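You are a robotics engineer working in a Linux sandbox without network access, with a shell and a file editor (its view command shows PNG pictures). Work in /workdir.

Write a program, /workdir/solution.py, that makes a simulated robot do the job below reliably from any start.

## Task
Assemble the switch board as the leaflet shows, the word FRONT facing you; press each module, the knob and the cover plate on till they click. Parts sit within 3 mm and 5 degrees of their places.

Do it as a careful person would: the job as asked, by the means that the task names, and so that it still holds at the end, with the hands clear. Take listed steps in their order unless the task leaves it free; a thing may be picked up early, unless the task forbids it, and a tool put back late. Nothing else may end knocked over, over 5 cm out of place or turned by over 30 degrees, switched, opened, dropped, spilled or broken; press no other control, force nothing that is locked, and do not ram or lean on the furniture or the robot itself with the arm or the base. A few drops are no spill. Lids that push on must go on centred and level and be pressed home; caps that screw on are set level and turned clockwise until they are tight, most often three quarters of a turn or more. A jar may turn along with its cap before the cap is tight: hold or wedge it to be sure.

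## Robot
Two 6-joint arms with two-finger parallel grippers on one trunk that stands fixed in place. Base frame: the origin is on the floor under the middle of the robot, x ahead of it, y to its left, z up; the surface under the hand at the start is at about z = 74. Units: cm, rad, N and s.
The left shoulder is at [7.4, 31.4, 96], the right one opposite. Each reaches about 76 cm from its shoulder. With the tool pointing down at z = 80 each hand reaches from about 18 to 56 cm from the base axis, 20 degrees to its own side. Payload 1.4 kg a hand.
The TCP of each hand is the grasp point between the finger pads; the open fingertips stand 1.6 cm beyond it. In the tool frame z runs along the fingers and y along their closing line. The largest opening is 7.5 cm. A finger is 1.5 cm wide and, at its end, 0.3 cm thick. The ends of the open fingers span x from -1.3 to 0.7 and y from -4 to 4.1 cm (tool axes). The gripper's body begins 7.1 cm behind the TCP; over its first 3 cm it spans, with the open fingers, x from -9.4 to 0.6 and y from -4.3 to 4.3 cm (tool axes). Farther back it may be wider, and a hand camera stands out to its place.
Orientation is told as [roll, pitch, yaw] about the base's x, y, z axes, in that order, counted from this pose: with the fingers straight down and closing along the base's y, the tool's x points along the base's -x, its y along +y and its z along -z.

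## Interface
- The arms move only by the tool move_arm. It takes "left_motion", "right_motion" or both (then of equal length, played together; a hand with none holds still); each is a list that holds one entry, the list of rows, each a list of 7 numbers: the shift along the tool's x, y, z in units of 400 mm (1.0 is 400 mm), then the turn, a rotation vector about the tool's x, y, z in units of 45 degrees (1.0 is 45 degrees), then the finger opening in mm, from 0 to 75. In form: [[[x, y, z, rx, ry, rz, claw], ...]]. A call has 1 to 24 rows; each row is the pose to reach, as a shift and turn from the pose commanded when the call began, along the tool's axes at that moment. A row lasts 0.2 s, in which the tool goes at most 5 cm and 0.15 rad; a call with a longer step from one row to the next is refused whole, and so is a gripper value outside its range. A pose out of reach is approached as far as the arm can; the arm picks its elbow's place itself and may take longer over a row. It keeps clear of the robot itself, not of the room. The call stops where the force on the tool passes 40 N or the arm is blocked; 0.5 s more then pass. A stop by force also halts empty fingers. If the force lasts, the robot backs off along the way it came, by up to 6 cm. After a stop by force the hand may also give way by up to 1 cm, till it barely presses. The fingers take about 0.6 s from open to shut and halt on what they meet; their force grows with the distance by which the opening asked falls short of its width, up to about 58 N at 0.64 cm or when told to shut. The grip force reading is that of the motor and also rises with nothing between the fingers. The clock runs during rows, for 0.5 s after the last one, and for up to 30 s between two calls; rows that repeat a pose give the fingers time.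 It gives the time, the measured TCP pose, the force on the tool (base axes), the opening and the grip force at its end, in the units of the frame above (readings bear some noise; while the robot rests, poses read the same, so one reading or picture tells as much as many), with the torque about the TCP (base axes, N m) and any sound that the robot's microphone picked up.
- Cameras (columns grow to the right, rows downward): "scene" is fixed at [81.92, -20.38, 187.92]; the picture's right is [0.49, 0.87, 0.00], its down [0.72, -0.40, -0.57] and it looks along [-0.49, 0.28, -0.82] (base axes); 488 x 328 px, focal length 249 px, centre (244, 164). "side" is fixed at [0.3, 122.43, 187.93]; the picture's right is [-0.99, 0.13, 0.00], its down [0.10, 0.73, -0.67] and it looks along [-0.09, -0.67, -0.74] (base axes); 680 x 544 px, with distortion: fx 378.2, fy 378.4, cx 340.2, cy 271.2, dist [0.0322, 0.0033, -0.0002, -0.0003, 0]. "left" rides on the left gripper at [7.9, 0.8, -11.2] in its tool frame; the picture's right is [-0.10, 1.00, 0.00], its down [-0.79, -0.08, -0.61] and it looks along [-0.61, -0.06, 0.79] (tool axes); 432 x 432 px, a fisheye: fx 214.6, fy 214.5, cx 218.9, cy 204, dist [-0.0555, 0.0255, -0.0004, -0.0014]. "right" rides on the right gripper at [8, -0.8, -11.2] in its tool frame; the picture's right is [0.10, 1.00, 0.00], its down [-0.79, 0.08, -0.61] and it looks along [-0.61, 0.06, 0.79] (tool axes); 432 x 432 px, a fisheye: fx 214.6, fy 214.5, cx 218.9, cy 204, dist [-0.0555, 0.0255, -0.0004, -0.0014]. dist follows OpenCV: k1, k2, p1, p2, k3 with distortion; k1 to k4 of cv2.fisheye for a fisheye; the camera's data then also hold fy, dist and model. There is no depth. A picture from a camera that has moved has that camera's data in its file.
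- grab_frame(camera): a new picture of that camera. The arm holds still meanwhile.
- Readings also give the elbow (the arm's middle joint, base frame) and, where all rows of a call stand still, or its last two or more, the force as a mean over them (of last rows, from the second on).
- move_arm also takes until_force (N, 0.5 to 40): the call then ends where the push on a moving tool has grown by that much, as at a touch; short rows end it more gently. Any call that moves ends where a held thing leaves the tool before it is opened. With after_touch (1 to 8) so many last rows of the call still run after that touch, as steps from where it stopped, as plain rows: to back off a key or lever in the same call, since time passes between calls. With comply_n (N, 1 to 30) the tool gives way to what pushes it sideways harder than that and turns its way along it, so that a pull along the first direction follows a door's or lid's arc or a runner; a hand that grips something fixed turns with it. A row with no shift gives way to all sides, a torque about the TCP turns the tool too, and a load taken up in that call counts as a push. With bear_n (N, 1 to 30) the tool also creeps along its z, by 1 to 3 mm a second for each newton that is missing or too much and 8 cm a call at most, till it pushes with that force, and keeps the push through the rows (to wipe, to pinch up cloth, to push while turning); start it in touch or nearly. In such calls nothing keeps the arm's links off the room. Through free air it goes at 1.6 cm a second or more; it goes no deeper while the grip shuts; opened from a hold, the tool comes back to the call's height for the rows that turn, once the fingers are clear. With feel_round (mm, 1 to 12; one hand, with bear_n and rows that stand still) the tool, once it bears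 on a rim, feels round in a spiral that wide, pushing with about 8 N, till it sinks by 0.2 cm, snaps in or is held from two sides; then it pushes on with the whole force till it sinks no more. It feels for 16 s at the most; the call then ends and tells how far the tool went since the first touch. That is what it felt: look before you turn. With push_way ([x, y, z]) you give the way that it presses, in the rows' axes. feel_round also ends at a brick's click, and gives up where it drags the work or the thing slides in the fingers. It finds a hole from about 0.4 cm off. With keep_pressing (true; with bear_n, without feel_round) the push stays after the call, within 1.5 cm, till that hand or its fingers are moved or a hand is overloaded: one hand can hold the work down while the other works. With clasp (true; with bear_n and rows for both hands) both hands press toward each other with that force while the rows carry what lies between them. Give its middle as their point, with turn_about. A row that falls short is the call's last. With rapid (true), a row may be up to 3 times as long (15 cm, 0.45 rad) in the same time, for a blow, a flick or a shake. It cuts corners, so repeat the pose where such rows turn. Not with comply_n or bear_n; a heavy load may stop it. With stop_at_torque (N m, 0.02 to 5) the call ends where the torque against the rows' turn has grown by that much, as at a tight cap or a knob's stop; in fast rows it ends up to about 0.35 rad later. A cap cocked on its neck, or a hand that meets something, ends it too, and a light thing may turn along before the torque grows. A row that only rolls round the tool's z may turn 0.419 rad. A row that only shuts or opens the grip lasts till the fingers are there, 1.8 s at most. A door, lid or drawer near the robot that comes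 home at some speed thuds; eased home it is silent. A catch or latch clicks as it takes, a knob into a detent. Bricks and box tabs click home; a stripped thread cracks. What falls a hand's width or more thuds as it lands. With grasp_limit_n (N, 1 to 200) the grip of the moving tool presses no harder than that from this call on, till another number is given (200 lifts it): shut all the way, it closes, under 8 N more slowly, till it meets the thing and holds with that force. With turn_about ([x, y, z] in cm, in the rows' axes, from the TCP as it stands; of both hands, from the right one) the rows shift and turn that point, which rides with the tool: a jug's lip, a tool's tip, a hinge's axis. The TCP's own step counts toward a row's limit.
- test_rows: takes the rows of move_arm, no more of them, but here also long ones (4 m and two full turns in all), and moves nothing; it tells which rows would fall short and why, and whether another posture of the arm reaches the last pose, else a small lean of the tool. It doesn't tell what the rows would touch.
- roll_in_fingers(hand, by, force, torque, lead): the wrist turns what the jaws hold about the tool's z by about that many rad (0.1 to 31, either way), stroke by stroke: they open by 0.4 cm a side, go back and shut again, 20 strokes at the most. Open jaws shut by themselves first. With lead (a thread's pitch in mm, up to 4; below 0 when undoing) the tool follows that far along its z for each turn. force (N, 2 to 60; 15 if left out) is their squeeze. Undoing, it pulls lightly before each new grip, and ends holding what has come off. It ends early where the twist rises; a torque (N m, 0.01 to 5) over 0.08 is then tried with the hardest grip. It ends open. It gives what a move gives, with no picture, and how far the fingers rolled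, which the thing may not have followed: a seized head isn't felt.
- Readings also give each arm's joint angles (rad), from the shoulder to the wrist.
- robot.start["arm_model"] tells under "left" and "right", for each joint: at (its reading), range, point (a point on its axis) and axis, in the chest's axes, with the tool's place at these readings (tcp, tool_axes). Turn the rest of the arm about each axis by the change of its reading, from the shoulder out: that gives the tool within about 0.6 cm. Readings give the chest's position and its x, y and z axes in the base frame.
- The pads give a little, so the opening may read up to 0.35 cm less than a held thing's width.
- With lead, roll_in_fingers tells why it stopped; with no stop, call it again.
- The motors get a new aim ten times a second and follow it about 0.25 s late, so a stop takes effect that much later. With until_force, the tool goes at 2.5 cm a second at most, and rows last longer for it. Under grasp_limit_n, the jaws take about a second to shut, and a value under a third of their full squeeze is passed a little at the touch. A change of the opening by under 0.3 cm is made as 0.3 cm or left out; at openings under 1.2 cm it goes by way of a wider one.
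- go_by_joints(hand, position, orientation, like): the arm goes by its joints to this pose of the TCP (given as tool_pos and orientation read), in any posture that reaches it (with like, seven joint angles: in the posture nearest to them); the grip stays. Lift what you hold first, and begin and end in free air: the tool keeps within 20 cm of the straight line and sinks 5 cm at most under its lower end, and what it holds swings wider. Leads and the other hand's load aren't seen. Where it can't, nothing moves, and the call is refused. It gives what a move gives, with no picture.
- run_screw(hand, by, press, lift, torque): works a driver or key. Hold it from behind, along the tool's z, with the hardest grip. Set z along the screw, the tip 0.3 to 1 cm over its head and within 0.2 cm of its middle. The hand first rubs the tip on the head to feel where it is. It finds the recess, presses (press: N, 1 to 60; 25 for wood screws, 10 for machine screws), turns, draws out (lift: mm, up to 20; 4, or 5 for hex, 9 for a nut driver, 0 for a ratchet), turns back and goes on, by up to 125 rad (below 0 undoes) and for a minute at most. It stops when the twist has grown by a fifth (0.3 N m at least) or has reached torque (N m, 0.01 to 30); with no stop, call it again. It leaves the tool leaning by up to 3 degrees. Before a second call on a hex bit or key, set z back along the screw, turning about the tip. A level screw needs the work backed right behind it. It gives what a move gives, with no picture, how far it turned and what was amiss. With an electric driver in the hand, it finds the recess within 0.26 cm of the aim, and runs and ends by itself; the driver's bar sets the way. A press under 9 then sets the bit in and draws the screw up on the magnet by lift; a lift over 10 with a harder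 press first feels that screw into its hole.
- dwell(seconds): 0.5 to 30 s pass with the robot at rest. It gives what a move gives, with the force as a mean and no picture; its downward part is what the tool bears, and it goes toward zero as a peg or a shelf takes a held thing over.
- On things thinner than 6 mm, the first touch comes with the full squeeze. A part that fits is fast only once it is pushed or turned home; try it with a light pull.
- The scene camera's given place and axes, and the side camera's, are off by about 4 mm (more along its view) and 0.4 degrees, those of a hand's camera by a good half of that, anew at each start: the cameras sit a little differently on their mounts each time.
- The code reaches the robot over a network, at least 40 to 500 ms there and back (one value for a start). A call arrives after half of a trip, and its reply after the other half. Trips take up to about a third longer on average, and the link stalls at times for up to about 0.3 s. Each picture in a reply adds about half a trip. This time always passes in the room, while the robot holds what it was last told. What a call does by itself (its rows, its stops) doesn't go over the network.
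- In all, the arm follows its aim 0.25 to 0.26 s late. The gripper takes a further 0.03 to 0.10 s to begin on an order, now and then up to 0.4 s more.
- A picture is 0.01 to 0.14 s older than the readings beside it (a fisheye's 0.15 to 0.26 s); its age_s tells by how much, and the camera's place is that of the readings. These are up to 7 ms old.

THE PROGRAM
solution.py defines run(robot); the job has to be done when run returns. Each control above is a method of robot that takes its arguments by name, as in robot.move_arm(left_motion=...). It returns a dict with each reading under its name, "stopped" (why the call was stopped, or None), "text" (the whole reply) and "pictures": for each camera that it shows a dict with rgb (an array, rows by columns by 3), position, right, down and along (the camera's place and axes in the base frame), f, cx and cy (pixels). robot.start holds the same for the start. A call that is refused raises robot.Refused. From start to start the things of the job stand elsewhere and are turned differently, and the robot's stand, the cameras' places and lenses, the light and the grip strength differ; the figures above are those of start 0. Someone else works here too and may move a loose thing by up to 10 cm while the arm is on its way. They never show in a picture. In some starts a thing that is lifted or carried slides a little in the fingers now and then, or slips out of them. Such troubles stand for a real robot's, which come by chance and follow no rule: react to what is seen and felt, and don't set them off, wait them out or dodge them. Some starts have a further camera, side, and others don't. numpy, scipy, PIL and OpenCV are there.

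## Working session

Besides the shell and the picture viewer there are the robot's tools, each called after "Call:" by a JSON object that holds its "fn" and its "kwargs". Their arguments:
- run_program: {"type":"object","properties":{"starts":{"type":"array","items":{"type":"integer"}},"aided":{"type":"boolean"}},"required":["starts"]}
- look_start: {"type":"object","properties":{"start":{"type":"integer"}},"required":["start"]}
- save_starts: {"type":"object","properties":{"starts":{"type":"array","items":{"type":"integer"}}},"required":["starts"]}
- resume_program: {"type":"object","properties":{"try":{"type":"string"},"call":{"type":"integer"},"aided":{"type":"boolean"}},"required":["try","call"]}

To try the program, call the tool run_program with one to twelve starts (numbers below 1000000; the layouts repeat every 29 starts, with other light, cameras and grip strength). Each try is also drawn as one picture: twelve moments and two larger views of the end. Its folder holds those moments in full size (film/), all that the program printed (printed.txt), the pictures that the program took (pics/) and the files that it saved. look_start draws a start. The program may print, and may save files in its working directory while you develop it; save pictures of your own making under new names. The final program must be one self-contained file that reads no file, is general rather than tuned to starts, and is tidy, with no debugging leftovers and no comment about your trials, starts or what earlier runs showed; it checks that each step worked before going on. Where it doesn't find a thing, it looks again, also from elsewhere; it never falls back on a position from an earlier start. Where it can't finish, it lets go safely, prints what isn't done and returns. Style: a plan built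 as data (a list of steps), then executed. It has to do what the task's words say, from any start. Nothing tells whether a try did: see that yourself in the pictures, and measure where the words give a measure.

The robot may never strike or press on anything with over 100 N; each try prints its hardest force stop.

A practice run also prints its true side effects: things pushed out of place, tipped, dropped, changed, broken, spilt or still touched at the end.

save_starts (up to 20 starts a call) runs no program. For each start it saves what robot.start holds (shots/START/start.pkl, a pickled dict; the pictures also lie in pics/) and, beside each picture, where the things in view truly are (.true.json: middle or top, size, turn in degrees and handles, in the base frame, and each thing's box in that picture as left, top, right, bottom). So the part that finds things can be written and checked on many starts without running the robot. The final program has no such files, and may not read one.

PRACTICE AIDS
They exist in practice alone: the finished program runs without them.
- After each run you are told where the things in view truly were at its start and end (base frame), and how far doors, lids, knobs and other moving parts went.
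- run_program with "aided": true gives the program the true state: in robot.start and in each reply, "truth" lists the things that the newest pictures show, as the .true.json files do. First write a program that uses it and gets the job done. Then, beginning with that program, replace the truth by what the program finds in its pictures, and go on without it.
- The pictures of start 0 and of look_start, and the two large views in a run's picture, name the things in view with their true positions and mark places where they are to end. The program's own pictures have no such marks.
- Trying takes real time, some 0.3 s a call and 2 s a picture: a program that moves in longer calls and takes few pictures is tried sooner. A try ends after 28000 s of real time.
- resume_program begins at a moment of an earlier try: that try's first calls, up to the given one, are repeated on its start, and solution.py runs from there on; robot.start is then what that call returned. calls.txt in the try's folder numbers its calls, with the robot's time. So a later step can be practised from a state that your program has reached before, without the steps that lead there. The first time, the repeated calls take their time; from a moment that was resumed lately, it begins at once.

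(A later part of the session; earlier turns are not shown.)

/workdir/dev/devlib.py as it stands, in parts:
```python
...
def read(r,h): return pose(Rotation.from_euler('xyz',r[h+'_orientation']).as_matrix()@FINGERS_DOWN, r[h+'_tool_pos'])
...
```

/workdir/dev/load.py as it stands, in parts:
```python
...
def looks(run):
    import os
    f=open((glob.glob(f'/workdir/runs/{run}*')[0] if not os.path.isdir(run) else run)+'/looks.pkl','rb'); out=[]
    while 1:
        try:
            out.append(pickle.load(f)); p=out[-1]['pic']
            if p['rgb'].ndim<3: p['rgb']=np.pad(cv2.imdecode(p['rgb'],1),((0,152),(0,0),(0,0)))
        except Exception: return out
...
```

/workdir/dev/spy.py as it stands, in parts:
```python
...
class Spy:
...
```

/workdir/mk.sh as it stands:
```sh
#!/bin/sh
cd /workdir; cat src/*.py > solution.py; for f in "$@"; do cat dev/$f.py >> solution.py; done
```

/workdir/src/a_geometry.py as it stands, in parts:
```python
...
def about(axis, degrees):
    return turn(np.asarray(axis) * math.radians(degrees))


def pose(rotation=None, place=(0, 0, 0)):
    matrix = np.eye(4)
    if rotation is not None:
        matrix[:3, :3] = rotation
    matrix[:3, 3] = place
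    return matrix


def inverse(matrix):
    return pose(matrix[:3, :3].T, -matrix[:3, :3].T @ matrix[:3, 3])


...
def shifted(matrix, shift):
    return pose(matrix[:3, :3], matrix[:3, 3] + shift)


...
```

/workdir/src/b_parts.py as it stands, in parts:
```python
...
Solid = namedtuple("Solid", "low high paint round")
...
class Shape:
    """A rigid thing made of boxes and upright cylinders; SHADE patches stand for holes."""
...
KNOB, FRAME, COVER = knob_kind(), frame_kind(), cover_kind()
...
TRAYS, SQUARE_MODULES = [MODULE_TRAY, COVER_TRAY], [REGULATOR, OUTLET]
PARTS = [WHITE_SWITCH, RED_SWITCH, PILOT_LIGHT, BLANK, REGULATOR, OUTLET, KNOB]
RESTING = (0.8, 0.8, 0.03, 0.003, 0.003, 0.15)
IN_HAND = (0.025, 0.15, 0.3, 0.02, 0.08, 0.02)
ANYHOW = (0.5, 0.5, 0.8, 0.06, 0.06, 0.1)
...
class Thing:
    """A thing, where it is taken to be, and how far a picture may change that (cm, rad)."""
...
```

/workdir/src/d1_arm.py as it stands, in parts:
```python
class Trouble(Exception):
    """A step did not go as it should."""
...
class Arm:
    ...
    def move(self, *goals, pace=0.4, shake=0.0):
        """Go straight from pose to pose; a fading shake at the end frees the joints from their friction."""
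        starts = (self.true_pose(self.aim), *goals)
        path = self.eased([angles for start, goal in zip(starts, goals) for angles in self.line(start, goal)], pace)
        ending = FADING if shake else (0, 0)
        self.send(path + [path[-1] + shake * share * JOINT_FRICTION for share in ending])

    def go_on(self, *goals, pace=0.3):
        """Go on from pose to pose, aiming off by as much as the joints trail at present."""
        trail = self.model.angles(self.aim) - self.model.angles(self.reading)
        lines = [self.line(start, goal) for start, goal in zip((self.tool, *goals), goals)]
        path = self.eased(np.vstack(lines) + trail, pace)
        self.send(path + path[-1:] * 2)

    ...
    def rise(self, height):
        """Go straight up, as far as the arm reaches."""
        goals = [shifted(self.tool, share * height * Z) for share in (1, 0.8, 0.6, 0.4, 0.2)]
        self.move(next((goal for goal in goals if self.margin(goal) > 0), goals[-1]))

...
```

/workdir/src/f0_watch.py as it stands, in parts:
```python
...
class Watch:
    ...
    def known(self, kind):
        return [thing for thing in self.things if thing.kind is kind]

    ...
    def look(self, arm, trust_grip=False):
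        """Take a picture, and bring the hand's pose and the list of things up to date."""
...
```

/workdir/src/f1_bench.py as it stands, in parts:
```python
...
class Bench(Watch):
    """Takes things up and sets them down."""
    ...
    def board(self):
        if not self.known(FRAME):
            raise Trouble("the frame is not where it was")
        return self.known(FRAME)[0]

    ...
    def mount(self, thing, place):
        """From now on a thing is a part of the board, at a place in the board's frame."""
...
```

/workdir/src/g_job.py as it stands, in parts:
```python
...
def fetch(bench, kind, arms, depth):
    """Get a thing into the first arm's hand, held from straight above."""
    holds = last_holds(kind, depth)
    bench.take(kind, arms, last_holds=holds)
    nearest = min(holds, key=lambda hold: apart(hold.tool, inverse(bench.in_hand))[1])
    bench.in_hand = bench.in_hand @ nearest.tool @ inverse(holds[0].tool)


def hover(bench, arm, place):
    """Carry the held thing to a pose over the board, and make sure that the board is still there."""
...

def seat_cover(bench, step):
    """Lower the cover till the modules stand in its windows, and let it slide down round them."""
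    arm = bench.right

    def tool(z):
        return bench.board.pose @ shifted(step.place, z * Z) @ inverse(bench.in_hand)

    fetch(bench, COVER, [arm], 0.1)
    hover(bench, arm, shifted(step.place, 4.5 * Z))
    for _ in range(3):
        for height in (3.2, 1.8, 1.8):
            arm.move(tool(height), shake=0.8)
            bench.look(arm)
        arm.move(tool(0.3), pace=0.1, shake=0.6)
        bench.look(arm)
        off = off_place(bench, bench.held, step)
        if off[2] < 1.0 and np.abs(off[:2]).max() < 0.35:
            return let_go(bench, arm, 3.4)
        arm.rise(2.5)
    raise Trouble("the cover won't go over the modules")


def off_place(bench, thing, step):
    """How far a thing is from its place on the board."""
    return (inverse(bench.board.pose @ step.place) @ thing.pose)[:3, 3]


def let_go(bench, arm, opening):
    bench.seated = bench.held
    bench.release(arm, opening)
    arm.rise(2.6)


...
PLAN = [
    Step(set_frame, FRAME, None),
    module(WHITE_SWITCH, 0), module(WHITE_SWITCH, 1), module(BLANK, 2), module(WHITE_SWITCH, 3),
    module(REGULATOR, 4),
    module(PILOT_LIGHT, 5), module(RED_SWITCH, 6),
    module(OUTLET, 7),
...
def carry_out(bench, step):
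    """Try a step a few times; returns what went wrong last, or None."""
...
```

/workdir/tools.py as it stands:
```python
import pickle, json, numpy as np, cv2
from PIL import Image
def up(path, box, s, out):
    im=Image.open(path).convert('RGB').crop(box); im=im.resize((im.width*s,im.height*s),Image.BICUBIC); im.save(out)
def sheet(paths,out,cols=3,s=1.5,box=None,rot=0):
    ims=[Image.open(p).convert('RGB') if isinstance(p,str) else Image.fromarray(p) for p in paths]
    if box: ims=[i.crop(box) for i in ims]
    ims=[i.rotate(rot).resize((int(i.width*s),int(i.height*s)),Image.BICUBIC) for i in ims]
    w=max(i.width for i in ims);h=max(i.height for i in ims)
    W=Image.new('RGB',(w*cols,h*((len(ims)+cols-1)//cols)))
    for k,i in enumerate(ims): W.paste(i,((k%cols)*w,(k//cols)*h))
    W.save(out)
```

View /workdir/runs/017_start30/film.png

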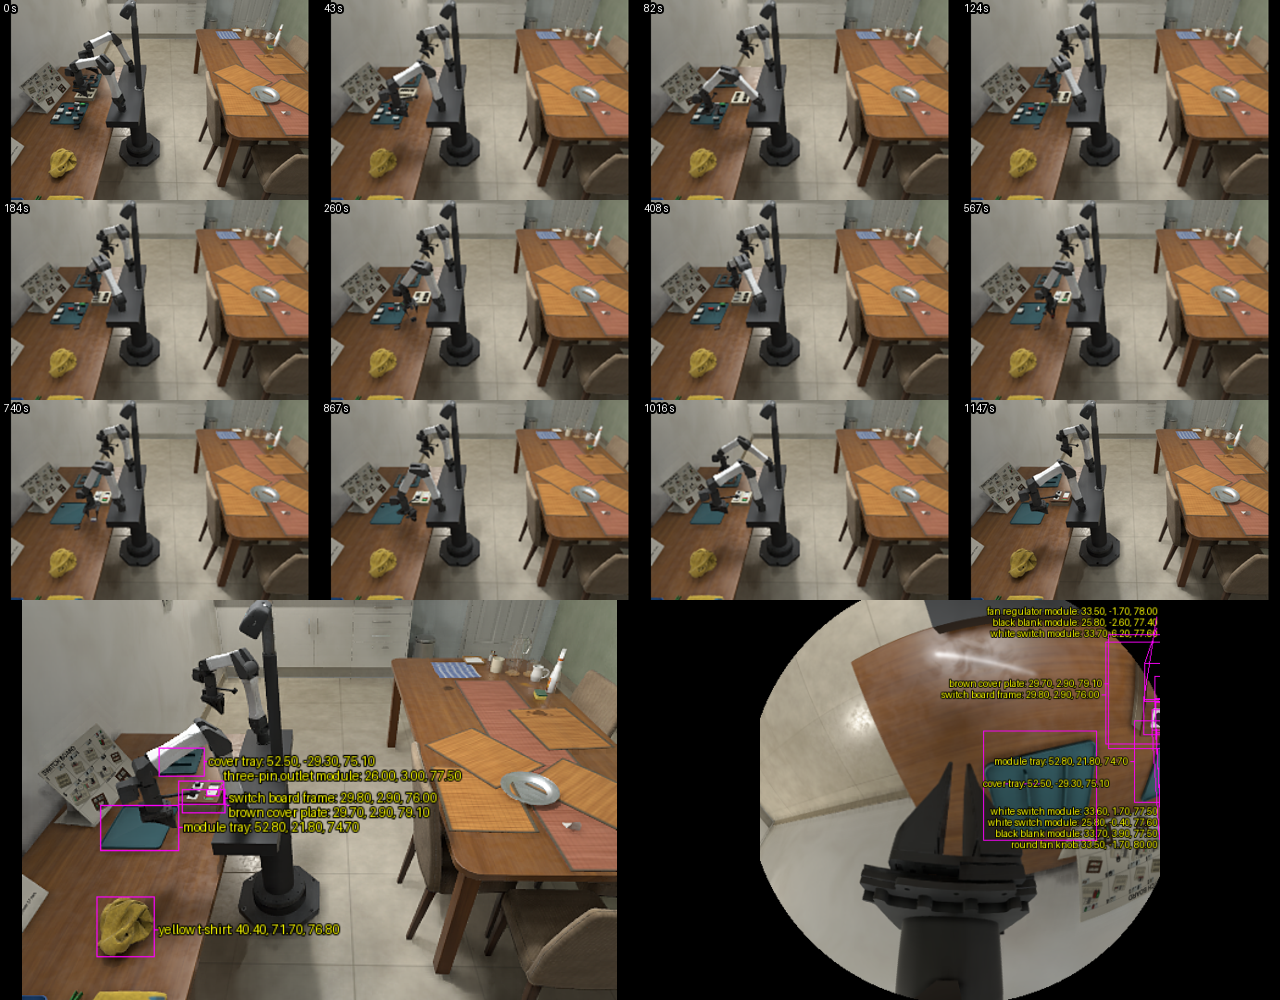

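```bash
cd /workdir && cat dev/show.py && python dev/show.py 017 192,194,195,198 1.5 raw
```

```text
exec(open('dev/load.py').read())
Ls=looks(sys.argv[1]); ims=[]; idx=list(map(int,sys.argv[2].split(','))); s=float(sys.argv[3]) if len(sys.argv)>3 else 1.2
box=(0,0,432,270) if s<2 else (80,20,352,250)
for i in idx:
    l=Ls[i]; v=View(l['pic'],l['mount'],l['tool2'],l['gap'],l['wood']); im=draw(v,things_of(l['after']) if len(sys.argv)<5 else [],s,box,False).copy()
    cv2.putText(im,f"{i} t={l['clock']:.0f}",(5,20),0,.6,(255,255,0),2); ims.append(im)
sheet(ims,'v/a.png',min(len(ims),int(1600/ims[0].shape[1])),1)
```

View /workdir/v/a.png

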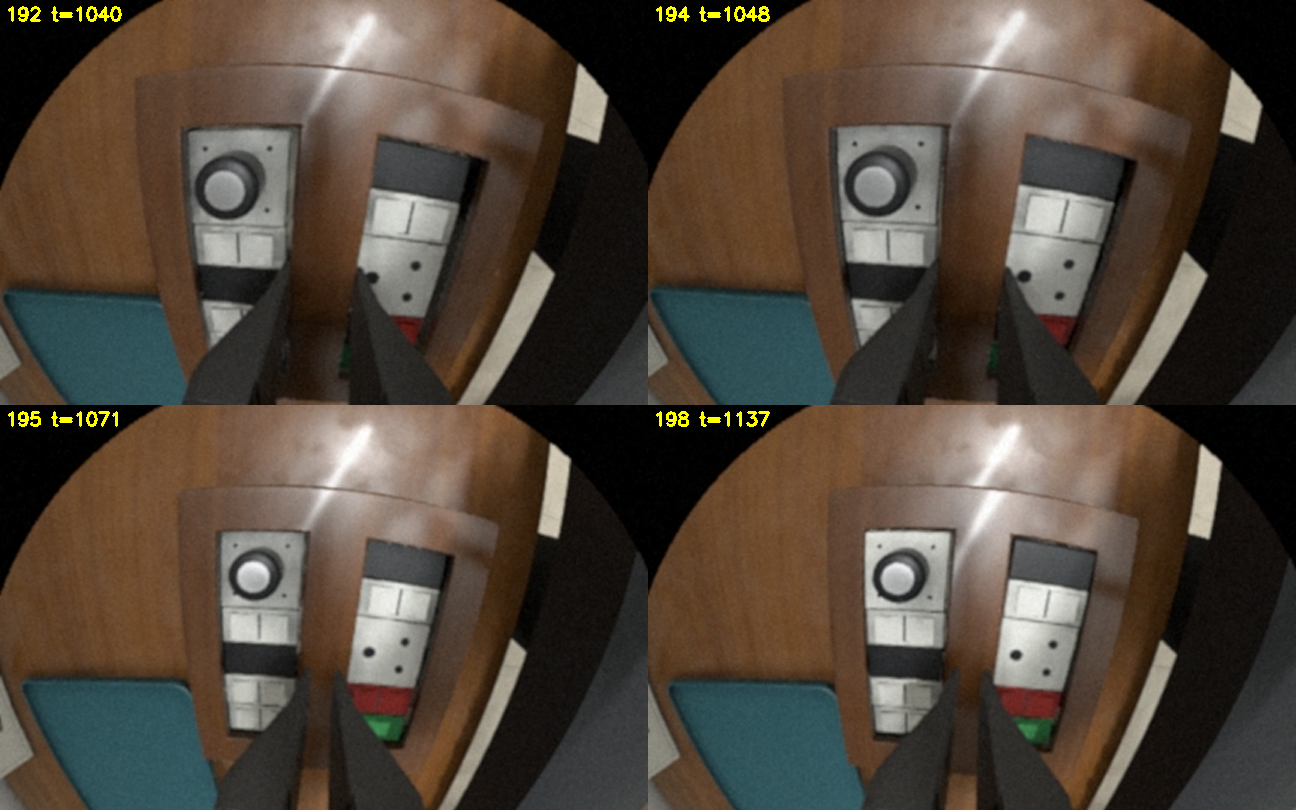

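```bash
cd /workdir && cat dev/load.py; ls shots; sed -n 578,584p runs/017_start30/calls.txt | cut -c1-150; cat src/c0_view.py src/c1_fit.py
```

```text
import glob
for f in sorted(glob.glob('/workdir/src/*.py'))+['/workdir/dev/devlib.py']: exec(compile(open(f).read(),f,'exec'))
import sys; sys.path.insert(0,'/workdir')
from tools import sheet
KINDS={k.name:k for k in NAMES.values()}
def looks(run):
    import os
    f=open((glob.glob(f'/workdir/runs/{run}*')[0] if not os.path.isdir(run) else run)+'/looks.pkl','rb'); out=[]
    while 1:
        try:
            out.append(pickle.load(f)); p=out[-1]['pic']
            if p['rgb'].ndim<3: p['rgb']=np.pad(cv2.imdecode(p['rgb'],1),((0,152),(0,0),(0,0)))
        except Exception: return out
def things_of(state):
    out=[]
    for n,p,s,so in state:
        t=Thing(KINDS[n],p.copy(),[x for x in (RESTING,IN_HAND,ANYHOW,s) if x==s][0]); out.append(t)
        if so: t.shape=Shape([Solid(*x) for x in so],.3)
    return out
def six(M): return np.r_[M[:3,3],np.degrees(turn_vector(M[:3,:3]))]
def info(v,t,o):
    g,a=gain(v,t,o); return '%s@%s up%s sup %.2f gain %.2f area %d share %.2f rating %.0f'%(t.kind.name,t.middle.round(1),t.pose[2,:3].round(1),support(v,[t],o)[1][0],g/max(a,1),a,v.share_in_sight(t),rating(v,t,o)[0])
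def view_of(l,key='tool2'): return View(l['pic'],l['mount'],l[key],l['gap'],l['wood'])
0
1
10
11
12
13
14
15
16
17
18
19
2
20
21
22
23
24
25
26
27
28
3
4
5
6
7
8
9
578 999.4 s move_arm
579 1001.8 s move_arm
580 1003.7 s move_arm
581 1003.8 s grab_frame
582 1009.5 s move_arm
583 1011.0 s move_arm
584 1016.4 s move_arm

# ---------------------------------------------------------------- pictures

FINGER = [(-0.7, 1.6, 0.3), (-2.1, 0.1, 0.8), (-3.5, -1.4, 1.35), (-5.3, -3.4, 2.6), (-9.6, -5.0, 3.0), (-9.6, -8, 3.0)]
FINGER_FRONT, FINGERTIP, PADS = 0.65, 1.6, (0, 0, 1.1)
GRIPPER_ROW, SIGHT = 268, 47.0

# For each paint: the share, mean and spread of its tones in light, shade and gloss, measured from the table's tone.
PAINT_TONES = {
    WHITE: [(0.76, (-0.31, 0.30, 0.65), (0.03, 0.035, 0.28)), (0.18, (-0.32, 0.29, 0.05), (0.035, 0.03, 0.26)),
            (0.06, (-0.2, 0.19, -0.1), (0.07, 0.06, 0.4))],
    RED: [(0.74, (0.78, 0.23, -0.46), (0.12, 0.05, 0.38)), (0.26, (0.48, 0.30, -0.31), (0.18, 0.05, 0.5))],
    GREEN: [(0.9, (-1.15, -0.20, -0.15), (0.15, 0.07, 0.4)), (0.1, (-0.66, 0.10, 0.5), (0.16, 0.12, 0.35))],
    BLACK: [(0.5, (-0.32, 0.35, -0.52), (0.03, 0.033, 0.38)), (0.22, (-0.54, 0.39, -1.45), (0.15, 0.05, 0.33)),
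            (0.2, (-0.13, 0.18, -1.2), (0.09, 0.07, 0.38)), (0.08, (-0.315, 0.335, 0.35), (0.02, 0.025, 0.35))],
    DARK: [(0.58, (-0.33, 0.36, -0.16), (0.03, 0.033, 0.32)), (0.24, (-0.41, 0.37, -1.15), (0.08, 0.05, 0.35)),
           (0.18, (-0.17, 0.23, -0.95), (0.07, 0.06, 0.3))],
    CREAM: [(0.92, (-0.28, 0.23, 0.76), (0.025, 0.033, 0.18)), (0.08, (-0.27, 0.19, 0.35), (0.03, 0.03, 0.2))],
    SHADE: [(0.75, (-0.24, 0.16, -0.22), (0.04, 0.04, 0.28)), (0.1, (-0.23, 0.13, -0.6), (0.05, 0.04, 0.32)),
            (0.15, (-0.11, 0.07, -0.22), (0.03, 0.03, 0.25))],
    TEAL: [(0.62, (-0.71, 0.40, -0.32), (0.06, 0.03, 0.25)), (0.26, (-0.54, 0.38, 0.01), (0.06, 0.03, 0.24)),
           (0.12, (-0.65, 0.37, -0.9), (0.12, 0.05, 0.28))],
    BROWN: [(0.8, (0.0, 0.01, -0.33), (0.04, 0.055, 0.22)), (0.2, (-0.12, 0.18, 0.1), (0.07, 0.07, 0.3))],
    WOOD: [(0.7, (0.02, -0.03, -0.12), (0.04, 0.07, 0.25)), (0.14, (-0.09, 0.16, 0.25), (0.04, 0.04, 0.18)),
           (0.1, (-0.20, 0.27, 0.63), (0.04, 0.04, 0.2)), (0.06, (0.03, -0.03, -0.7), (0.045, 0.06, 0.28))],
}


def finger_sections(gap, side):
    """The corners of a finger's cross-sections, from its tip to its root."""
    return np.array([[(x, side * (gap / 2 + y), z) for x in (back, FINGER_FRONT) for y in (0, thickness)]
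                     for back, z, thickness in FINGER])


def sample(image, pixels):
    pixels = pixels.astype(np.float32)
    return cv2.remap(image, pixels[..., 0], pixels[..., 1], cv2.INTER_LINEAR)


def tones(rgb):
    """Redness, blueness and brightness, all logarithmic."""
    levels = np.log(rgb + np.float32(6))
    return np.dstack([levels[..., 0] - levels[..., 1], levels[..., 2] - levels[..., 1], levels.mean(2)])


def wood_tone(picture):
    """The tone of the table in a picture: the measure for that camera's colours."""
    every = tones(picture["rgb"][:GRIPPER_ROW]).reshape(-1, 3)
    return np.median(every[(every[:, 0] > 0.15) & (every[:, 1] < -0.1)], axis=0)


def paint_odds(tone):
    """For each pixel, how likely each paint is, as a share of the likeliest one."""
    odds = np.full((*tone.shape[:2], len(PAINT_TONES)), 0.02, np.float32)
    for paint, clusters in PAINT_TONES.items():
        for share, mean, spread in clusters:
            squares = np.square((tone - np.float32(mean)) / np.float32(spread)) @ np.ones(3, np.float32)
            odds[..., paint] += share / math.prod(spread) * np.exp(-0.5 * np.minimum(squares, 80))
    return odds / odds.max(2, keepdims=True)


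def camera_reading(picture):
    return pose(square(np.array([picture["right"], picture["down"], picture["along"]]).T), picture["position"])


class View:
    """A picture of a hand's camera, and the true pose of that hand as far as it is known."""

    def __init__(self, picture, mount, tool, gap, wood):
        self.rgb = picture["rgb"]
        self.focus = np.array([picture["f"], picture["fy"]])
        self.centre = np.array([picture["cx"], picture["cy"]])
        self.lens = [*picture["dist"][::-1], 1]
        self.mount, self.tool = mount, tool
        self.image = cv2.GaussianBlur(self.rgb.astype(np.float32), (0, 0), 0.6)
        self.free = self.free_pixels(gap)
        self.odds = paint_odds(tones(self.image) - wood)
        self.scores = np.log(self.odds + 0.03) * self.free[..., None]

    @property
    def camera(self):
        return self.tool @ self.mount

    def project(self, points):
        """The pixels of points in the camera's frame."""
        off_axis = np.hypot(points[..., 0], points[..., 1]) + 1e-9
        angle = np.arctan2(off_axis, points[..., 2])
        scale = angle * np.polyval(self.lens, angle ** 2) / off_axis
        return points[..., :2] * scale[..., None] * self.focus + self.centre

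    def rays(self, pixels):
        offset = (pixels - self.centre) / self.focus
        angle = bent = np.linalg.norm(offset, axis=-1) + 1e-9
        for _ in range(3):
            angle = bent / np.polyval(self.lens, angle ** 2)
        return np.concatenate([offset * (np.sin(angle) / bent)[..., None], np.cos(angle)[..., None]], -1)

    def pixels(self, points):
        return self.project(apply(inverse(self.camera), points))

    def on_level(self, pixels, height):
        """Where the rays of pixels meet a level plane."""
        rays = self.rays(pixels) @ self.camera[:3, :3].T
        return self.camera[:3, 3] + rays * (height - self.camera[2, 3]) / np.minimum(rays[..., 2:], -1e-3)

    def free_pixels(self, gap):
        """The part of the picture that lies within the lens and beside the fingers."""
        free = np.zeros(self.rgb.shape[:2], np.uint8)
        cv2.circle(free, np.rint(self.centre).astype(int), 226, 1, -1)
        free[:3] = free[GRIPPER_ROW:] = free[:, 0] = free[:, -1] = 0
        for side in (-1, 1):
            corners = np.rint(self.project(apply(inverse(self.mount), finger_sections(gap, side)))).astype(np.int32)
            for pair in zip(corners, corners[1:]):
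                cv2.fillConvexPoly(free, cv2.convexHull(np.vstack(pair)), 0)
        return cv2.erode(free, np.ones((7, 7), np.uint8)).astype(np.float32)

    def indices(self, pixels):
        column, row = np.moveaxis(np.clip(np.rint(pixels).astype(int), 0, len(self.free) - 1), -1, 0)
        return row, column

    def shows(self, pixels):
        return self.free[self.indices(pixels)] > 0

    def share_in_sight(self, thing):
        points = apply(inverse(self.camera) @ thing.pose, thing.shape.points)
        return np.mean(self.shows(self.project(points)) & (np.linalg.norm(points, axis=1) < SIGHT))

    def overlooks(self, thing):
        """Whether the picture shows a thing well enough, and enough from above, to tell what it is."""
        return self.share_in_sight(thing) > 0.6 and unit(self.camera[:3, 3] - thing.middle)[2] > 0.5

    def gains(self, pixels, things):
        """How much better each paint would explain pixels than the things do, and how far off these are."""
        distance, _, paint, _ = self.cast(things, self.rays(pixels))
        row, column = self.indices(pixels)
        return self.scores[row, column] - self.scores[row, column, paint][:, None], distance

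    def cast(self, things, rays):
        """For each ray: the distance, the thing, the paint and the face that it meets."""
        distance = np.full(len(rays), np.inf)
        who, paint, face = (np.full(len(rays), value) for value in (-1, WOOD, -1))
        for number, thing in enumerate(things):
            camera = inverse(thing.pose) @ self.camera
            local, middle = rays @ camera[:3, :3].T, thing.shape.middle - camera[:3, 3]
            near = np.flatnonzero(middle @ middle - (local @ middle) ** 2 < thing.shape.radius ** 2)
            if len(near):
                length, solid, axis = thing.shape.cast(camera[:3, 3], local[near])
                first = length < distance[near]
                near, solid = near[first], solid[first]
                distance[near], who[near] = length[first], number
                paint[near], face[near] = thing.shape.paint[solid], axis[first]
        paint[(paint == CREAM) & (face != 2)] = SHADE
        return distance, who, paint, face

# ---------------------------------------------------------------- laying the things' edges on a picture

Edges = namedtuple("Edges", "owner points pixels normals before after")


def visible_edges(view, things, others=()):
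    """The edge points of things that the picture should show, with the paints on their two sides."""
    owner = np.concatenate([np.full(len(thing.shape.points), number) for number, thing in enumerate(things)])
    points = np.vstack([thing.shape.points for thing in things])
    poses = [inverse(view.camera) @ thing.pose for thing in things]
    seen = np.vstack([apply(place, thing.shape.points) for place, thing in zip(poses, things)])
    tangents = np.vstack([thing.shape.tangents @ place[:3, :3].T for place, thing in zip(poses, things)])
    pixels = view.project(seen)
    keep = view.shows(pixels) & (np.linalg.norm(seen, axis=1) < SIGHT)
    owner, points, seen, tangents, pixels = (column[keep] for column in (owner, points, seen, tangents, pixels))
    normals = unit(view.project(seen + 0.01 * tangents) - pixels)[:, ::-1] * (1, -1)
    rays = np.vstack([unit(seen), view.rays(pixels - 1.3 * normals), view.rays(pixels + 1.3 * normals)])
    distance, who, paint, face = (column.reshape(3, -1) for column in view.cast([*things, *others], rays))
    crease = (face[1] != face[2]) & (paint[1] <= DARK)
    keep = (distance[0] > np.linalg.norm(seen, axis=1) - 0.06) & ((paint[1] != paint[2]) | crease)
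    keep &= (who[1] == owner) | (who[2] == owner)
    return Edges(*(column[keep] for column in (owner, points, pixels, normals, paint[1], paint[2])))


def find_edges(view, edges, reach):
    """Across each edge, the offset of the likeliest step in the picture, and how well it fits the paints."""
    offsets = np.arange(-reach - 0.5, reach + 0.51, 0.5)
    line = edges.pixels[:, None] + edges.normals[:, None] * offsets[:, None]
    across, along = edges.normals[:, None], (edges.normals[:, ::-1] * (1, -1))[:, None]
    near, far = (sum(sample(view.image, line + side * across + shift * along) for shift in (-1.2, 0, 1.2)) / 3
                 for side in (-1, 1))
    contrast = np.linalg.norm(far - near, axis=2)
    worth = contrast / (contrast + 3 + 0.05 * (near + far).mean(2)) * np.exp(-0.5 * (offsets / reach) ** 2)
    for side, paint in ((-1, edges.before), (1, edges.after)):
        odds = [view.odds[(*view.indices(line + side * step * across), paint[:, None])] for step in (2, 3.2)]
        worth *= (0.1 + np.maximum(odds[0], 0.8 * odds[1])) ** 0.7
    worth = (worth * view.free[view.indices(line)])[:, 1:-1]
    worth *= (contrast[:, 1:-1] >= contrast[:, :-2]) & (contrast[:, 1:-1] > contrast[:, 2:])
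    best, index = worth.argmax(1), np.arange(len(line))
    left, peak, right = (contrast[index, best + step] for step in range(3))
    between = np.clip(0.5 * (left - right) / np.minimum(left - 2 * peak + right, -1e-6), -1, 1)
    return offsets[best + 1] + 0.5 * between, worth[index, best]


def fit(view, things, hand_spread, reaches, others=()):
    """Move the hand and the things till the edges match; returns how unsure the hand's pose is then."""
    expected_tool, expected = view.tool, [thing.pose for thing in things]
    size = 6 * (len(things) + 1)
    for reach in reaches:
        edges = visible_edges(view, things, others)
        if not len(edges.owner):
            return hand_spread
        offsets, worth = find_edges(view, edges, reach)
        targets, scale = edges.pixels + edges.normals * offsets[:, None], max(0.6, reach / 4)
        for _ in range(2):
            poses, to_camera = np.array([thing.pose for thing in things])[edges.owner], inverse(view.camera)
            points = np.einsum("nij,nj->ni", poses[:, :3, :3], edges.points) + poses[:, :3, 3]
            seen = view.project(apply(to_camera, points) + np.vstack([0 * X, 1e-3 * to_camera[:3, :3].T])[:, None])
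            slope = ((seen[1:] - seen[0]) * edges.normals).sum(2).T * 1e3
            miss = ((targets - seen[0]) * edges.normals).sum(1)
            weight = 0.5 * worth / (1 + (miss / scale) ** 2) ** 2 / scale ** 2
            loose = np.array([thing.slack is not IN_HAND for thing in things])[edges.owner]
            rows = np.zeros((len(miss), len(things) + 1, 6))
            rows[:, 0] = -np.c_[slope, np.cross(points - view.tool[:3, 3], slope)] * loose[:, None]
            rows[np.arange(len(miss)), edges.owner + 1] = np.c_[slope, np.cross(points - poses[:, :3, 3], slope)]
            rows = rows.reshape(-1, size)
            priors = block_diag(np.linalg.inv(hand_spread), *(stiffness(thing, view, reach) for thing in things))
            drift = np.concatenate([difference(view.tool, expected_tool),
                                    *(difference(thing.pose, place) for thing, place in zip(things, expected))])
            normal = rows.T @ (rows * weight[:, None]) + priors
            step = np.linalg.solve(normal, rows.T @ (weight * miss) - priors @ drift).reshape(-1, 6)
            moved = nudged(view.tool, step[0])
            carried, view.tool = moved @ inverse(view.tool), moved
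            for number, thing in enumerate(things):
                thing.pose = nudged(thing.pose, step[number + 1])
                if thing.slack is IN_HAND:
                    thing.pose, expected[number] = carried @ thing.pose, carried @ expected[number]
    return np.linalg.inv(normal)[:6, :6]


def stiffness(thing, view, reach):
    """How firmly a thing keeps its pose; in the wide first rounds the scene moves as one."""
    if thing.slack is IN_HAND:
        at_pads = np.kron(np.eye(2), view.tool[:3, :3].T)
        at_pads[:3, 3:] = np.cross(apply(view.tool, PADS) - thing.pose[:3, 3], view.tool[:3, :3].T)
        return at_pads.T / np.square(thing.slack) @ at_pads
    together = thing.slack is RESTING and reach > 8
    return np.diag(1 / np.square(np.minimum(thing.slack, (0.06, 0.06, 1, 1, 1, 0.015)) if together else thing.slack))
```

```bash
cd /workdir && cat src/c2_find.py; ls dev
```

```text
# ---------------------------------------------------------------- finding things

Search = namedtuple("Search", "kinds paints height cell span step")
SEARCHES = [Search(TRAYS, [TEAL], 0.6, 0.5, 8, 4), Search([FRAME], [CREAM], FRAME_TOP, 0.35, 6, 5),
            Search([COVER], [BROWN], COVER_TOP, 0.35, 6, 4),
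            Search(PARTS, [WHITE, RED, GREEN, BLACK, DARK], 1.6, 0.17, 2.4, 15)]
LEAST_SUPPORT = {**dict.fromkeys(PARTS, 0.38), **dict.fromkeys(TRAYS, 0.03), BLANK: 0.24, KNOB: 0.24, COVER: 0.3, FRAME: 0.44}
SEARCH_FOR = {kind: search for search in SEARCHES for kind in search.kinds}
WORK_AREA = np.array([(18, -58), (72, 56)])
HAND_KNOWN = np.eye(6) * 1e-10
WIDE_FIT, CLOSE_FIT = (14, 10, 6, 4, 3, 2.5), (6, 4, 3, 2.5)


def support(view, things, others=()):
    """For each thing: how many points of its edges should show, and how well the picture bears them out."""
    edges = visible_edges(view, things, others)
    worth = find_edges(view, edges, 2)[1] if len(edges.owner) else []
    counts = np.bincount(edges.owner, minlength=len(things))
    return counts, np.bincount(edges.owner, worth, len(things)) / np.maximum(counts, 1)


def gain(view, thing, others):
    """How much better a thing explains the pixels that it covers than what would be there without it; and their count."""
    outline_pixels = view.pixels(apply(thing.pose, thing.shape.points))
    low, high = np.clip([outline_pixels.min(0) - 1, outline_pixels.max(0) + 2], 0, len(view.free)).astype(int)
    stride = 1 + int((high - low).max() / 70)
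    pixels = np.mgrid[low[0]:high[0]:stride, low[1]:high[1]:stride].reshape(2, -1).T
    gains, behind = view.gains(pixels, others)
    distance, _, paint, _ = view.cast([thing], view.rays(pixels))
    shown = np.flatnonzero((distance < behind) & view.shows(pixels))
    return gains[shown, paint[shown]].sum() * stride ** 2, len(shown) * stride ** 2


def rating(view, thing, others):
    """How well a thing fits the picture, and whether that is good enough to believe in it."""
    (total, area), (_, (supported,)) = gain(view, thing, others), support(view, [thing], others)
    usual = any(rest[2] @ thing.pose[2, :3] > 0.9 for rest in thing.kind.rests[:thing.kind.usual_rests])
    believable = total > 0.6 * area and supported > LEAST_SUPPORT[thing.kind] + (0.07 if usual else 0.12)
    return max(total, 0) * (supported + 0.1) * (1 if usual else 0.75), believable


def kinds_under(spot, things):
    return [thing.kind for thing in things if thing.slack is not IN_HAND and
            np.less(np.abs(apply(inverse(thing.pose), (*spot[:2], thing.pose[2, 3]))[:2]), thing.shape.bounds[1, :2]).all()]


def floor_under(spot, kind, others):
    """The height of what a thing would rest on at a spot."""
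    heights = {MODULE_TRAY: TRAY_FLOOR, COVER_TRAY: RAILS, FRAME: FRAME_TOP} if kind in (COVER, *PARTS) else {}
    return TABLE + max((heights.get(under, 0) for under in kinds_under(spot, others)), default=0)


def ways_of_lying(kind):
    """The rests that differ in look, and for each the turn after which the outline repeats."""
    period = 90 if kind in SQUARE_MODULES else 360 // kind.symmetry
    return [(rest, period if abs(rest[2, 2]) > 0.9 else 360) for rest in kind.rests if rest[2, :2].sum() < 0.1]


def guesses(view, search, models, others, spot):
    """Slide each model over the picture round a spot, in all its ways of lying; the best fits come first."""
    floor = floor_under(spot, models[0].kind, others)
    inner = int(1.25 * max(model.shape.radius for model in models) / search.cell) + 3
    slide = int(search.span / search.cell)
    steps = search.cell * np.arange(-inner - slide, inner + slide + 1)
    grid = np.stack(np.meshgrid(spot[0] + steps, spot[1] + steps, floor + search.height), -1)[:, :, 0]
    gains, distance = view.gains(view.pixels(grid).reshape(-1, 2), others)
    hidden = distance.reshape(grid.shape[:2]) < np.linalg.norm(grid - view.camera[:3, 3], axis=2) - 1.5
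    gains = np.ascontiguousarray(gains.T.reshape(-1, *hidden.shape) * ~hidden)
    rays = unit(apply(inverse(view.camera), grid[slide:-slide, slide:-slide].reshape(-1, 3)))
    found = []
    for model in models:
        for rest, period in ways_of_lying(model.kind):
            for yaw in range(0, period, search.step):
                guess = model.at(resting(model.kind, about(Z, yaw) @ rest, spot, floor))
                _, who, paint, _ = (column.reshape(2 * inner + 1, -1) for column in view.cast([guess], rays))
                totals = sum(cv2.matchTemplate(gains[one], np.float32((paint == one) & (who == 0)), cv2.TM_CCORR)
                             for one in np.unique(paint[who == 0]))
                _, total, _, place = cv2.minMaxLoc(totals)
                guess.pose = shifted(guess.pose, search.cell * (np.r_[place, slide] - slide))
                found.append((total, guess))
    return [guess for _, guess in sorted(found, key=lambda entry: -entry[0])]


def twins(thing):
    """The poses in which a thing looks the same."""
    count = 4 if thing.kind is REGULATOR else thing.kind.symmetry
    return [thing.pose @ pose(about(Z, 360 * n / count)) for n in range(count)]


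def alike(a, b):
    """Whether two guesses come to the same thing in much the same pose."""
    return a.kind is b.kind and any(np.less(apart(twin, b.pose), (1.5, 25)).all() for twin in twins(a))


def mark_contrast(view, thing):
    """How dark the faintest of the marks on a module's face is against its surroundings."""
    marks = (thing.shape.low + thing.shape.high)[2:] * (0.5, 0.5, 0) + HEAD_TOP * Z
    ring = np.array([about(Z, angle) @ X for angle in range(0, 360, 45)])
    inside, around = (sample(view.image, view.pixels(apply(thing.pose, marks[:, None] + radius * ring))).mean(2)
                      for radius in (0.13, 0.7))
    return (1 - inside.min(1) / (1 + np.median(around, axis=1))).min()


def by_its_marks(view, thing):
    """A square module as what its face shows it to be."""
    if thing.kind not in SQUARE_MODULES or thing.pose[2, 2] < 0.9:
        return thing
    variants = [Thing(OUTLET, thing.pose @ pose(about(Z, yaw))) for yaw in range(0, 360, 90)]
    variants.append(max((Thing(REGULATOR, variant.pose) for variant in variants), key=lambda one: one.pose[0, 1]))
    return max(variants, key=lambda variant: mark_contrast(view, variant))


def recognise(view, models, others, spot, tries=8):
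    """The thing that lies at a spot, or None."""
    tried, rated = [], []
    for guess in guesses(view, SEARCH_FOR[models[0].kind], models, others, spot):
        if any(alike(guess, other) for other in tried):
            continue
        tried.append(guess.at(guess.pose))
        guess.pose = resting(guess.kind, guess.pose[:3, :3], guess.middle, floor_under(guess.middle, guess.kind, others))
        fit(view, [guess], HAND_KNOWN, CLOSE_FIT, others)
        rated.append((*rating(view, guess, others), guess))
        if len(tried) == tries:
            break
    _, believable, best = max(rated, key=lambda entry: entry[0])
    return by_its_marks(view, best) if believable else None


def odd_spots(view, search, things):
    """Where the picture has patches of the sought paints that the things don't account for; large ones first."""
    pixels = np.mgrid[0:view.free.shape[1]:2, 0:GRIPPER_ROW:2].T
    gains, distance = (column.reshape(*pixels.shape[:2], -1) for column in view.gains(pixels.reshape(-1, 2), things))
    descent = view.rays(pixels) @ view.camera[2, :3]
    behind = view.camera[2, 3] + np.minimum(distance, 1e3) * descent[..., None]
    places = view.on_level(pixels, np.clip(behind, TABLE, TABLE + FRAME_TOP) + search.height)
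    distance = np.linalg.norm(places - view.camera[:3, 3], axis=2)
    odd = (gains[..., search.paints].max(2) > 2) & (distance < SIGHT)
    odd &= (places[..., :2] > WORK_AREA[0]).all(2) & (places[..., :2] < WORK_AREA[1]).all(2)
    odd = cv2.morphologyEx(odd.astype(np.uint8), cv2.MORPH_OPEN, np.ones((3, 3), np.uint8))
    areas, points = (2 * distance[odd > 0] / view.focus[0]) ** 2, places[odd > 0]
    spots, radius = [], search.kinds[0].shape.radius
    while len(points):
        centres = points[::1 + len(points) // 400]
        near = np.linalg.norm(centres[:, None] - points, axis=2) < 0.75 * radius
        best = near[(near @ areas).argmax()]
        if areas[best].sum() < 0.25 * radius ** 2:
            break
        spots.append(np.average(points[best], 0, areas[best]))
        left = np.linalg.norm(points - spots[-1], axis=1) > radius
        areas, points = areas[left], points[left]
    return spots


def align(view, things, others, hand_spread, wide):
    """Fit the hand and the things to a picture; where that fails from afar, start anew from other poses of the hand.

    Things that the picture doesn't bear out stay as they were and are returned, with the hand's new spread."""
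    tool, poses, tries = view.tool, [thing.pose for thing in things], []
    reaches = WIDE_FIT if wide else CLOSE_FIT

    def start_from(change):
        view.tool = nudged(tool, change)
        for thing, place in zip(things, poses):
            thing.pose = view.tool @ inverse(tool) @ place if thing.slack is IN_HAND else place

    for shift in (0 * X, X, -X, Y, -Y) if wide else (0 * X,):
        change = np.r_[1.6 * shift, 0 * Z]
        start_from(change)
        spread = fit(view, things, hand_spread, reaches, others)
        counts, supports = support(view, things, others)
        weak = np.array([supported < LEAST_SUPPORT[thing.kind] and thing.slack is not IN_HAND
                         for thing, supported in zip(things, supports)])
        if not weak.any() and not tries:
            return [], spread
        tries.append((counts @ supports * (0.7 if tries else 1), change, weak))
        if counts @ weak < 0.4 * counts.sum():
            break
    _, change, weak = max(tries, key=lambda entry: entry[0])
    doubted, trusted = ([thing for thing, bad in zip(things, weak) if bad == which] for which in (True, False))
    start_from(change)
    return doubted, fit(view, trusted, hand_spread, reaches, [*others, *doubted]) if trusted else hand_spread
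aid.py
col0.py
col1.py
col2.py
col3.py
crop.py
crop2.py
devlib.py
dims.py
disc.py
e1.py
e10.py
e2.py
e3.py
e4.py
e5.py
e6.py
e7.py
e8.py
e9.py
err.py
err2.py
fit0.py
kin0.py
label.py
load.py
load0.py
moved.py
plantest.py
replay.py
shape0.py
show.py
spy.py
stat.py
sup.py
surv.py
truth.py
```

```bash
cd /workdir && cat > dev/resume.py <<'EOF'

def restore(robot,run_name,index):
    """Bench as it was after look #index of an earlier run."""
    import glob,copy
    f=open(glob.glob(f'/workdir/runs/{run_name}*')[0]+'/looks.pkl','rb'); Ls=[]
    while len(Ls)<=index: Ls.append(pickle.load(f))
    now=robot.start; robot.start=pickle.load(open('/workdir/shots/1/start.pkl','rb'))
    B=Bench(robot,[s.kind for s in PLAN]); robot.start=now
    K={k.name:k for k in [*PARTS,*TRAYS,FRAME,COVER]}
    for arm in (B.left,B.right):
        l=[l for l in Ls if l['side']==arm.side][-1]
        arm.reply=now; arm.aim=arm.reading; arm.mount=l['mount']; arm.wood=l['wood']; arm.errors=l['errors']; arm.errors_spread=l['spread']; arm.opening=arm.gap if arm.gap<7.2 else 7.5
    l=Ls[-1]; B.busy=getattr(B,l['side'])
    B.busy.local_error=None; B.busy.local_error=inverse(B.busy.tool)@l['tool2']
    for n,p,s,so in l['after']:
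        t=Thing(K[n],p.copy(),[x for x in (RESTING,IN_HAND,ANYHOW,s) if x==s][0]); B.things.append(t)
        if so: t.shape=B.board_shape=Shape([Solid(*x) for x in so],.35)
        if t.slack is IN_HAND: B.held=t; B.in_hand=inverse(l['tool2'])@p; B.busy.opening=0
    B.expected=Counter({K[n]:c for n,c in l['expected'].items()})
    return B
EOF
cat > dev/x1.py <<'EOF'

def run(robot):
    robot=Spy(robot); B=restore(robot,'017',186)
    B.mount(B.known(KNOB)[0],PLAN[-2].place)
    print(carry_out(B,PLAN[-1]))
EOF
python - <<'EOF'
import re
s=open('/workdir/src/g_job.py').read()
a=s.index('def seat_cover'); b=s.index('def off_place')
s=s[:a]+'''def seat_cover(bench, step):
    """Dip the end of the cover that the camera sees over the modules, which then guide it as it is levelled."""
    arm = bench.right

    def tool(share, x, z):
        return bench.board.pose @ step.place @ pose(about(Y, -4.5 * share), (x, 0, z)) @ inverse(bench.in_hand)

    fetch(bench, COVER, [arm], 0.1)
    hover(bench, arm, shifted(step.place, 4.5 * Z))
    for _ in range(3):
        for height in (3.4, 2.2):
            arm.move(tool(1, -0.15, height), shake=0.8)
            bench.look(arm)
        arm.go_on(tool(1, -0.15, 1.8))
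        bench.look(arm)
        off_place(bench, bench.held, step)
        arm.go_on(tool(1, -0.15, 0.6), pace=0.1)
        bench.look(arm)
        off_place(bench, bench.held, step)
        arm.move(tool(1, 0, 0.5), tool(0, 0, 0.3), pace=0.1, shake=0.6)
        bench.look(arm)
        off = off_place(bench, bench.held, step)
        if off[2] < 1.0 and np.abs(off[:2]).max() < 0.35:
            return let_go(bench, arm, 3.4)
        arm.rise(2.5)
    raise Trouble("the cover won't go over the modules")


'''+s[b:]
open('/workdir/src/g_job.py','w').write(s)
EOF
./mk.sh spy resume x1
```

```text
(no output)
```

Call:
{"fn": "resume_program", "kwargs": {"try": "017_start30", "call": 581, "aided": true}}

```text
start 30: the program crashed; ended at 1004 s after 0 calls; force stops 0; side effects: none; picture: runs/018_start30/film.png
truly, at the start (base frame, cm): switch board frame middle [46.1, -3.1, 76.0], turned 177.0 degrees; white switch module middle [52.8, 24.8, 76.1], turned -90.0 degrees; white switch module middle [44.6, 30.8, 76.1], turned -90.0 degrees; black blank module middle [41.7, 39.0, 75.0], turned 104.0 degrees; white switch module middle [50.7, 11.3, 75.5], turned 79.0 degrees; fan regulator module middle [61.0, 29.8, 76.5], turned -90.0 degrees; green pilot light module middle [44.6, 12.8, 76.0], turned -90.0 degrees; red switch module middle [52.8, 18.8, 76.1], turned -90.0 degrees; three-pin outlet module middle [61.0, 21.3, 76.0], turned -90.0 degrees; white switch module middle [47.9, 17.8, 75.5], turned 13.0 degrees; black blank module middle [43.3, 23.3, 75.4], turned -98.0 degrees; round fan knob middle [62.8, 13.4, 75.2], turned -36.0 degrees; brown cover plate middle [52.5, -29.3, 76.6], turned -87.0 degrees; module tray middle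 [52.8, 21.8, 74.7], turned -90.0 degrees; cover tray middle [52.5, -29.3, 75.1], turned -87.0 degrees
truly, at the end (base frame, cm): switch board frame middle [29.8, 2.9, 76.0], turned -92.0 degrees; white switch module middle [33.7, 6.2, 77.6], turned 88.0 degrees; white switch module middle [33.8, 8.4, 77.6], turned 88.0 degrees; black blank module middle [25.8, -2.6, 77.4], turned 88.0 degrees; white switch module middle [33.6, 1.7, 77.6], turned 88.0 degrees; fan regulator module middle [33.5, -1.7, 78.0], turned 88.0 degrees; green pilot light module middle [26.1, 8.6, 77.5], turned -92.0 degrees; red switch module middle [26.0, 6.4, 77.6], turned 88.0 degrees; three-pin outlet module middle [25.9, 3.0, 77.5], turned -92.0 degrees; white switch module middle [25.8, -0.4, 77.6], turned 88.0 degrees; black blank module middle [33.6, 3.9, 77.4], turned 88.0 degrees; round fan knob middle [33.5, -1.7, 80.0], turned -112.0 degrees; brown cover plate middle [52.5, -29.3, 76.6], turned -87.0 degrees; module tray middle [52.8, 21.8, 74.7], turned -90.0 degrees; cover tray middle [52.5, -29.3, 75.1], turned -87.0 degrees
Traceback (most recent call last):
  File "solution.py", line 1591, in run
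    B.mount(B.known(KNOB)[0],PLAN[-2].place)
            ~~~~~~~~~~~~~^^^
IndexError: list index out of range
```

```bash
cd /workdir && sed -i "s/'017',186/'017',185/" dev/x1.py && ./mk.sh spy resume x1
```

```text
(no output)
```

Call:
{"fn": "resume_program", "kwargs": {"try": "017_start30", "call": 581, "aided": true}}

```text
start 30: the program ran to its end; ended at 1074 s after 37 calls; force stops 0; side effects: none; picture: runs/019_start30/film.png
truly, at the start (base frame, cm): switch board frame middle [46.1, -3.1, 76.0], turned 177.0 degrees; white switch module middle [52.8, 24.8, 76.1], turned -90.0 degrees; white switch module middle [44.6, 30.8, 76.1], turned -90.0 degrees; black blank module middle [41.7, 39.0, 75.0], turned 104.0 degrees; white switch module middle [50.7, 11.3, 75.5], turned 79.0 degrees; fan regulator module middle [61.0, 29.8, 76.5], turned -90.0 degrees; green pilot light module middle [44.6, 12.8, 76.0], turned -90.0 degrees; red switch module middle [52.8, 18.8, 76.1], turned -90.0 degrees; three-pin outlet module middle [61.0, 21.3, 76.0], turned -90.0 degrees; white switch module middle [47.9, 17.8, 75.5], turned 13.0 degrees; black blank module middle [43.3, 23.3, 75.4], turned -98.0 degrees; round fan knob middle [62.8, 13.4, 75.2], turned -36.0 degrees; brown cover plate middle [52.5, -29.3, 76.6], turned -87.0 degrees; module tray middle [52.8, 21.8, 74.7], turned -90.0 degrees; cover tray middle [52.5, -29.3, 75.1], turned -87.0 degrees
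truly, at the end (base frame, cm): switch board frame middle [29.9, 2.9, 76.0], turned -91.0 degrees; white switch module middle [33.8, 6.2, 77.6], turned 88.0 degrees; white switch module middle [33.9, 8.4, 77.6], turned 88.0 degrees; black blank module middle [25.9, -2.6, 77.4], turned 88.0 degrees; white switch module middle [33.7, 1.7, 77.6], turned 88.0 degrees; fan regulator module middle [33.6, -1.7, 78.0], turned 88.0 degrees; green pilot light module middle [26.2, 8.6, 77.5], turned -92.0 degrees; red switch module middle [26.1, 6.4, 77.5], turned 88.0 degrees; three-pin outlet module middle [26.1, 3.0, 77.5], turned -91.0 degrees; white switch module middle [25.9, -0.4, 77.6], turned 88.0 degrees; black blank module middle [33.7, 3.9, 77.4], turned 88.0 degrees; round fan knob middle [33.6, -1.7, 80.0], turned -112.0 degrees; brown cover plate middle [29.9, 2.9, 78.4], turned -92.0 degrees; module tray middle [52.8, 21.8, 74.7], turned -90.0 degrees; yellow t-shirt middle [40.4, 71.7, 76.8], its own corners (two of the hem, then the upper outer ends) [[38.1, 66.6, 74.1], [32.6, 76.8, 74.2], [32.2, 76.1, 74.2], [45.1, 69.3, 74.1]], the middle of its top edge [46.2, 76.5, 74.5], 19% lying open; cover tray middle [52.5, -29.3, 75.1], turned -87.0 degrees
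None
```

```bash
cd /workdir && cat runs/019*/log.txt
```

```text
   0 MOUNT knob [-0.    0.03 -0.12 -0.41 -0.12  0.08] board [ 29.8    2.29 -91.75] #0 call 0
   0 pick? cover [ 52.6 -30.2  76.6] up [-0. -0.  1.] right tilt 0 w 2.88 open 5.1 merit 6.3 last #0 call 0
1030     True 2.92 [ 0.05 -0.27 -0.18  0.42  0.12 -0.03]
1046    off#8 [-0.22  0.08  1.83  0.36 -4.64 -0.28]
1048    off#9 [-0.13 -0.1   1.5   0.38 -4.32 -0.28]
1054    off#10 [-0.1  -0.11  0.81  0.8   1.15 -0.45]
1062    off#10 [-0.08 -0.24  0.81  0.83  1.09 -0.4 ]
1070    call 34 None ['heard: snap'] [1.3, 2.9, 20.4]
1072 press True 3 [ 0.31  0.13 -0.01 -0.66  0.85  0.16]
1074 MOUNT cover [ 0.08  0.11 -0.05 -2.04 -0.09 -0.12] board [ 30.21   2.53 -91.94] #12 call 37
```

```bash
cd /workdir && cat > dev/tr.py <<'EOF'
exec(open('dev/load.py').read())
Ls=looks(sys.argv[1])
for i,l in enumerate(Ls):
    T={t.get('name',t.get('what')):t for t in l['truth'] or []}
    print(i,[(k[:12],{a:b for a,b in v.items() if a in('middle','turn','size','turned','turn_deg')}) for k,v in T.items() if any(w in k for w in sys.argv[2:])])
print(Ls[-1]['truth'][0])
EOF
python dev/tr.py 019 frame 'cover plate'; python dev/show.py 019 7,8,9,10 2.4
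```

```text
0 [('switch board', {'size': [17.0, 15.2, 4.0]}), ('brown cover ', {'size': [18.8, 17.0, 0.8]})]
1 [('switch board', {'size': [17.0, 15.2, 4.0]}), ('brown cover ', {'size': [18.8, 17.0, 0.8]})]
2 [('switch board', {'size': [17.0, 15.2, 4.0]}), ('brown cover ', {'size': [18.8, 17.0, 0.8]})]
3 [('switch board', {'size': [17.0, 15.2, 4.0]}), ('brown cover ', {'size': [18.8, 17.0, 0.8]})]
4 [('switch board', {'size': [17.0, 15.2, 4.0]}), ('brown cover ', {'size': [18.8, 17.0, 0.8]})]
5 [('switch board', {'size': [17.0, 15.2, 4.0]}), ('brown cover ', {'size': [18.8, 17.0, 0.8]})]
6 [('switch board', {'size': [17.0, 15.2, 4.0]}), ('brown cover ', {'size': [18.8, 17.0, 0.8]})]
7 [('switch board', {'size': [17.0, 15.2, 4.0]}), ('brown cover ', {'size': [18.8, 17.0, 0.8]})]
8 [('switch board', {'size': [17.0, 15.2, 4.0]}), ('brown cover ', {'size': [18.8, 17.0, 0.8]})]
9 [('switch board', {'size': [17.0, 15.2, 4.0]}), ('brown cover ', {'size': [18.8, 17.0, 0.8]})]
10 [('switch board', {'size': [17.0, 15.2, 4.0]}), ('brown cover ', {'size': [18.8, 17.0, 0.8]})]
11 [('switch board', {'size': [17.0, 15.2, 4.0]}), ('brown cover ', {'size': [18.8, 17.0, 0.8]})]
{'name': 'switch board frame', 'centre': [29.9, 2.9, 76.0], 'size': [17.0, 15.2, 4.0], 'yaw': -91.0, 'tilt': 0, 'foot_top_z': [74.0, 78.0]}
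```

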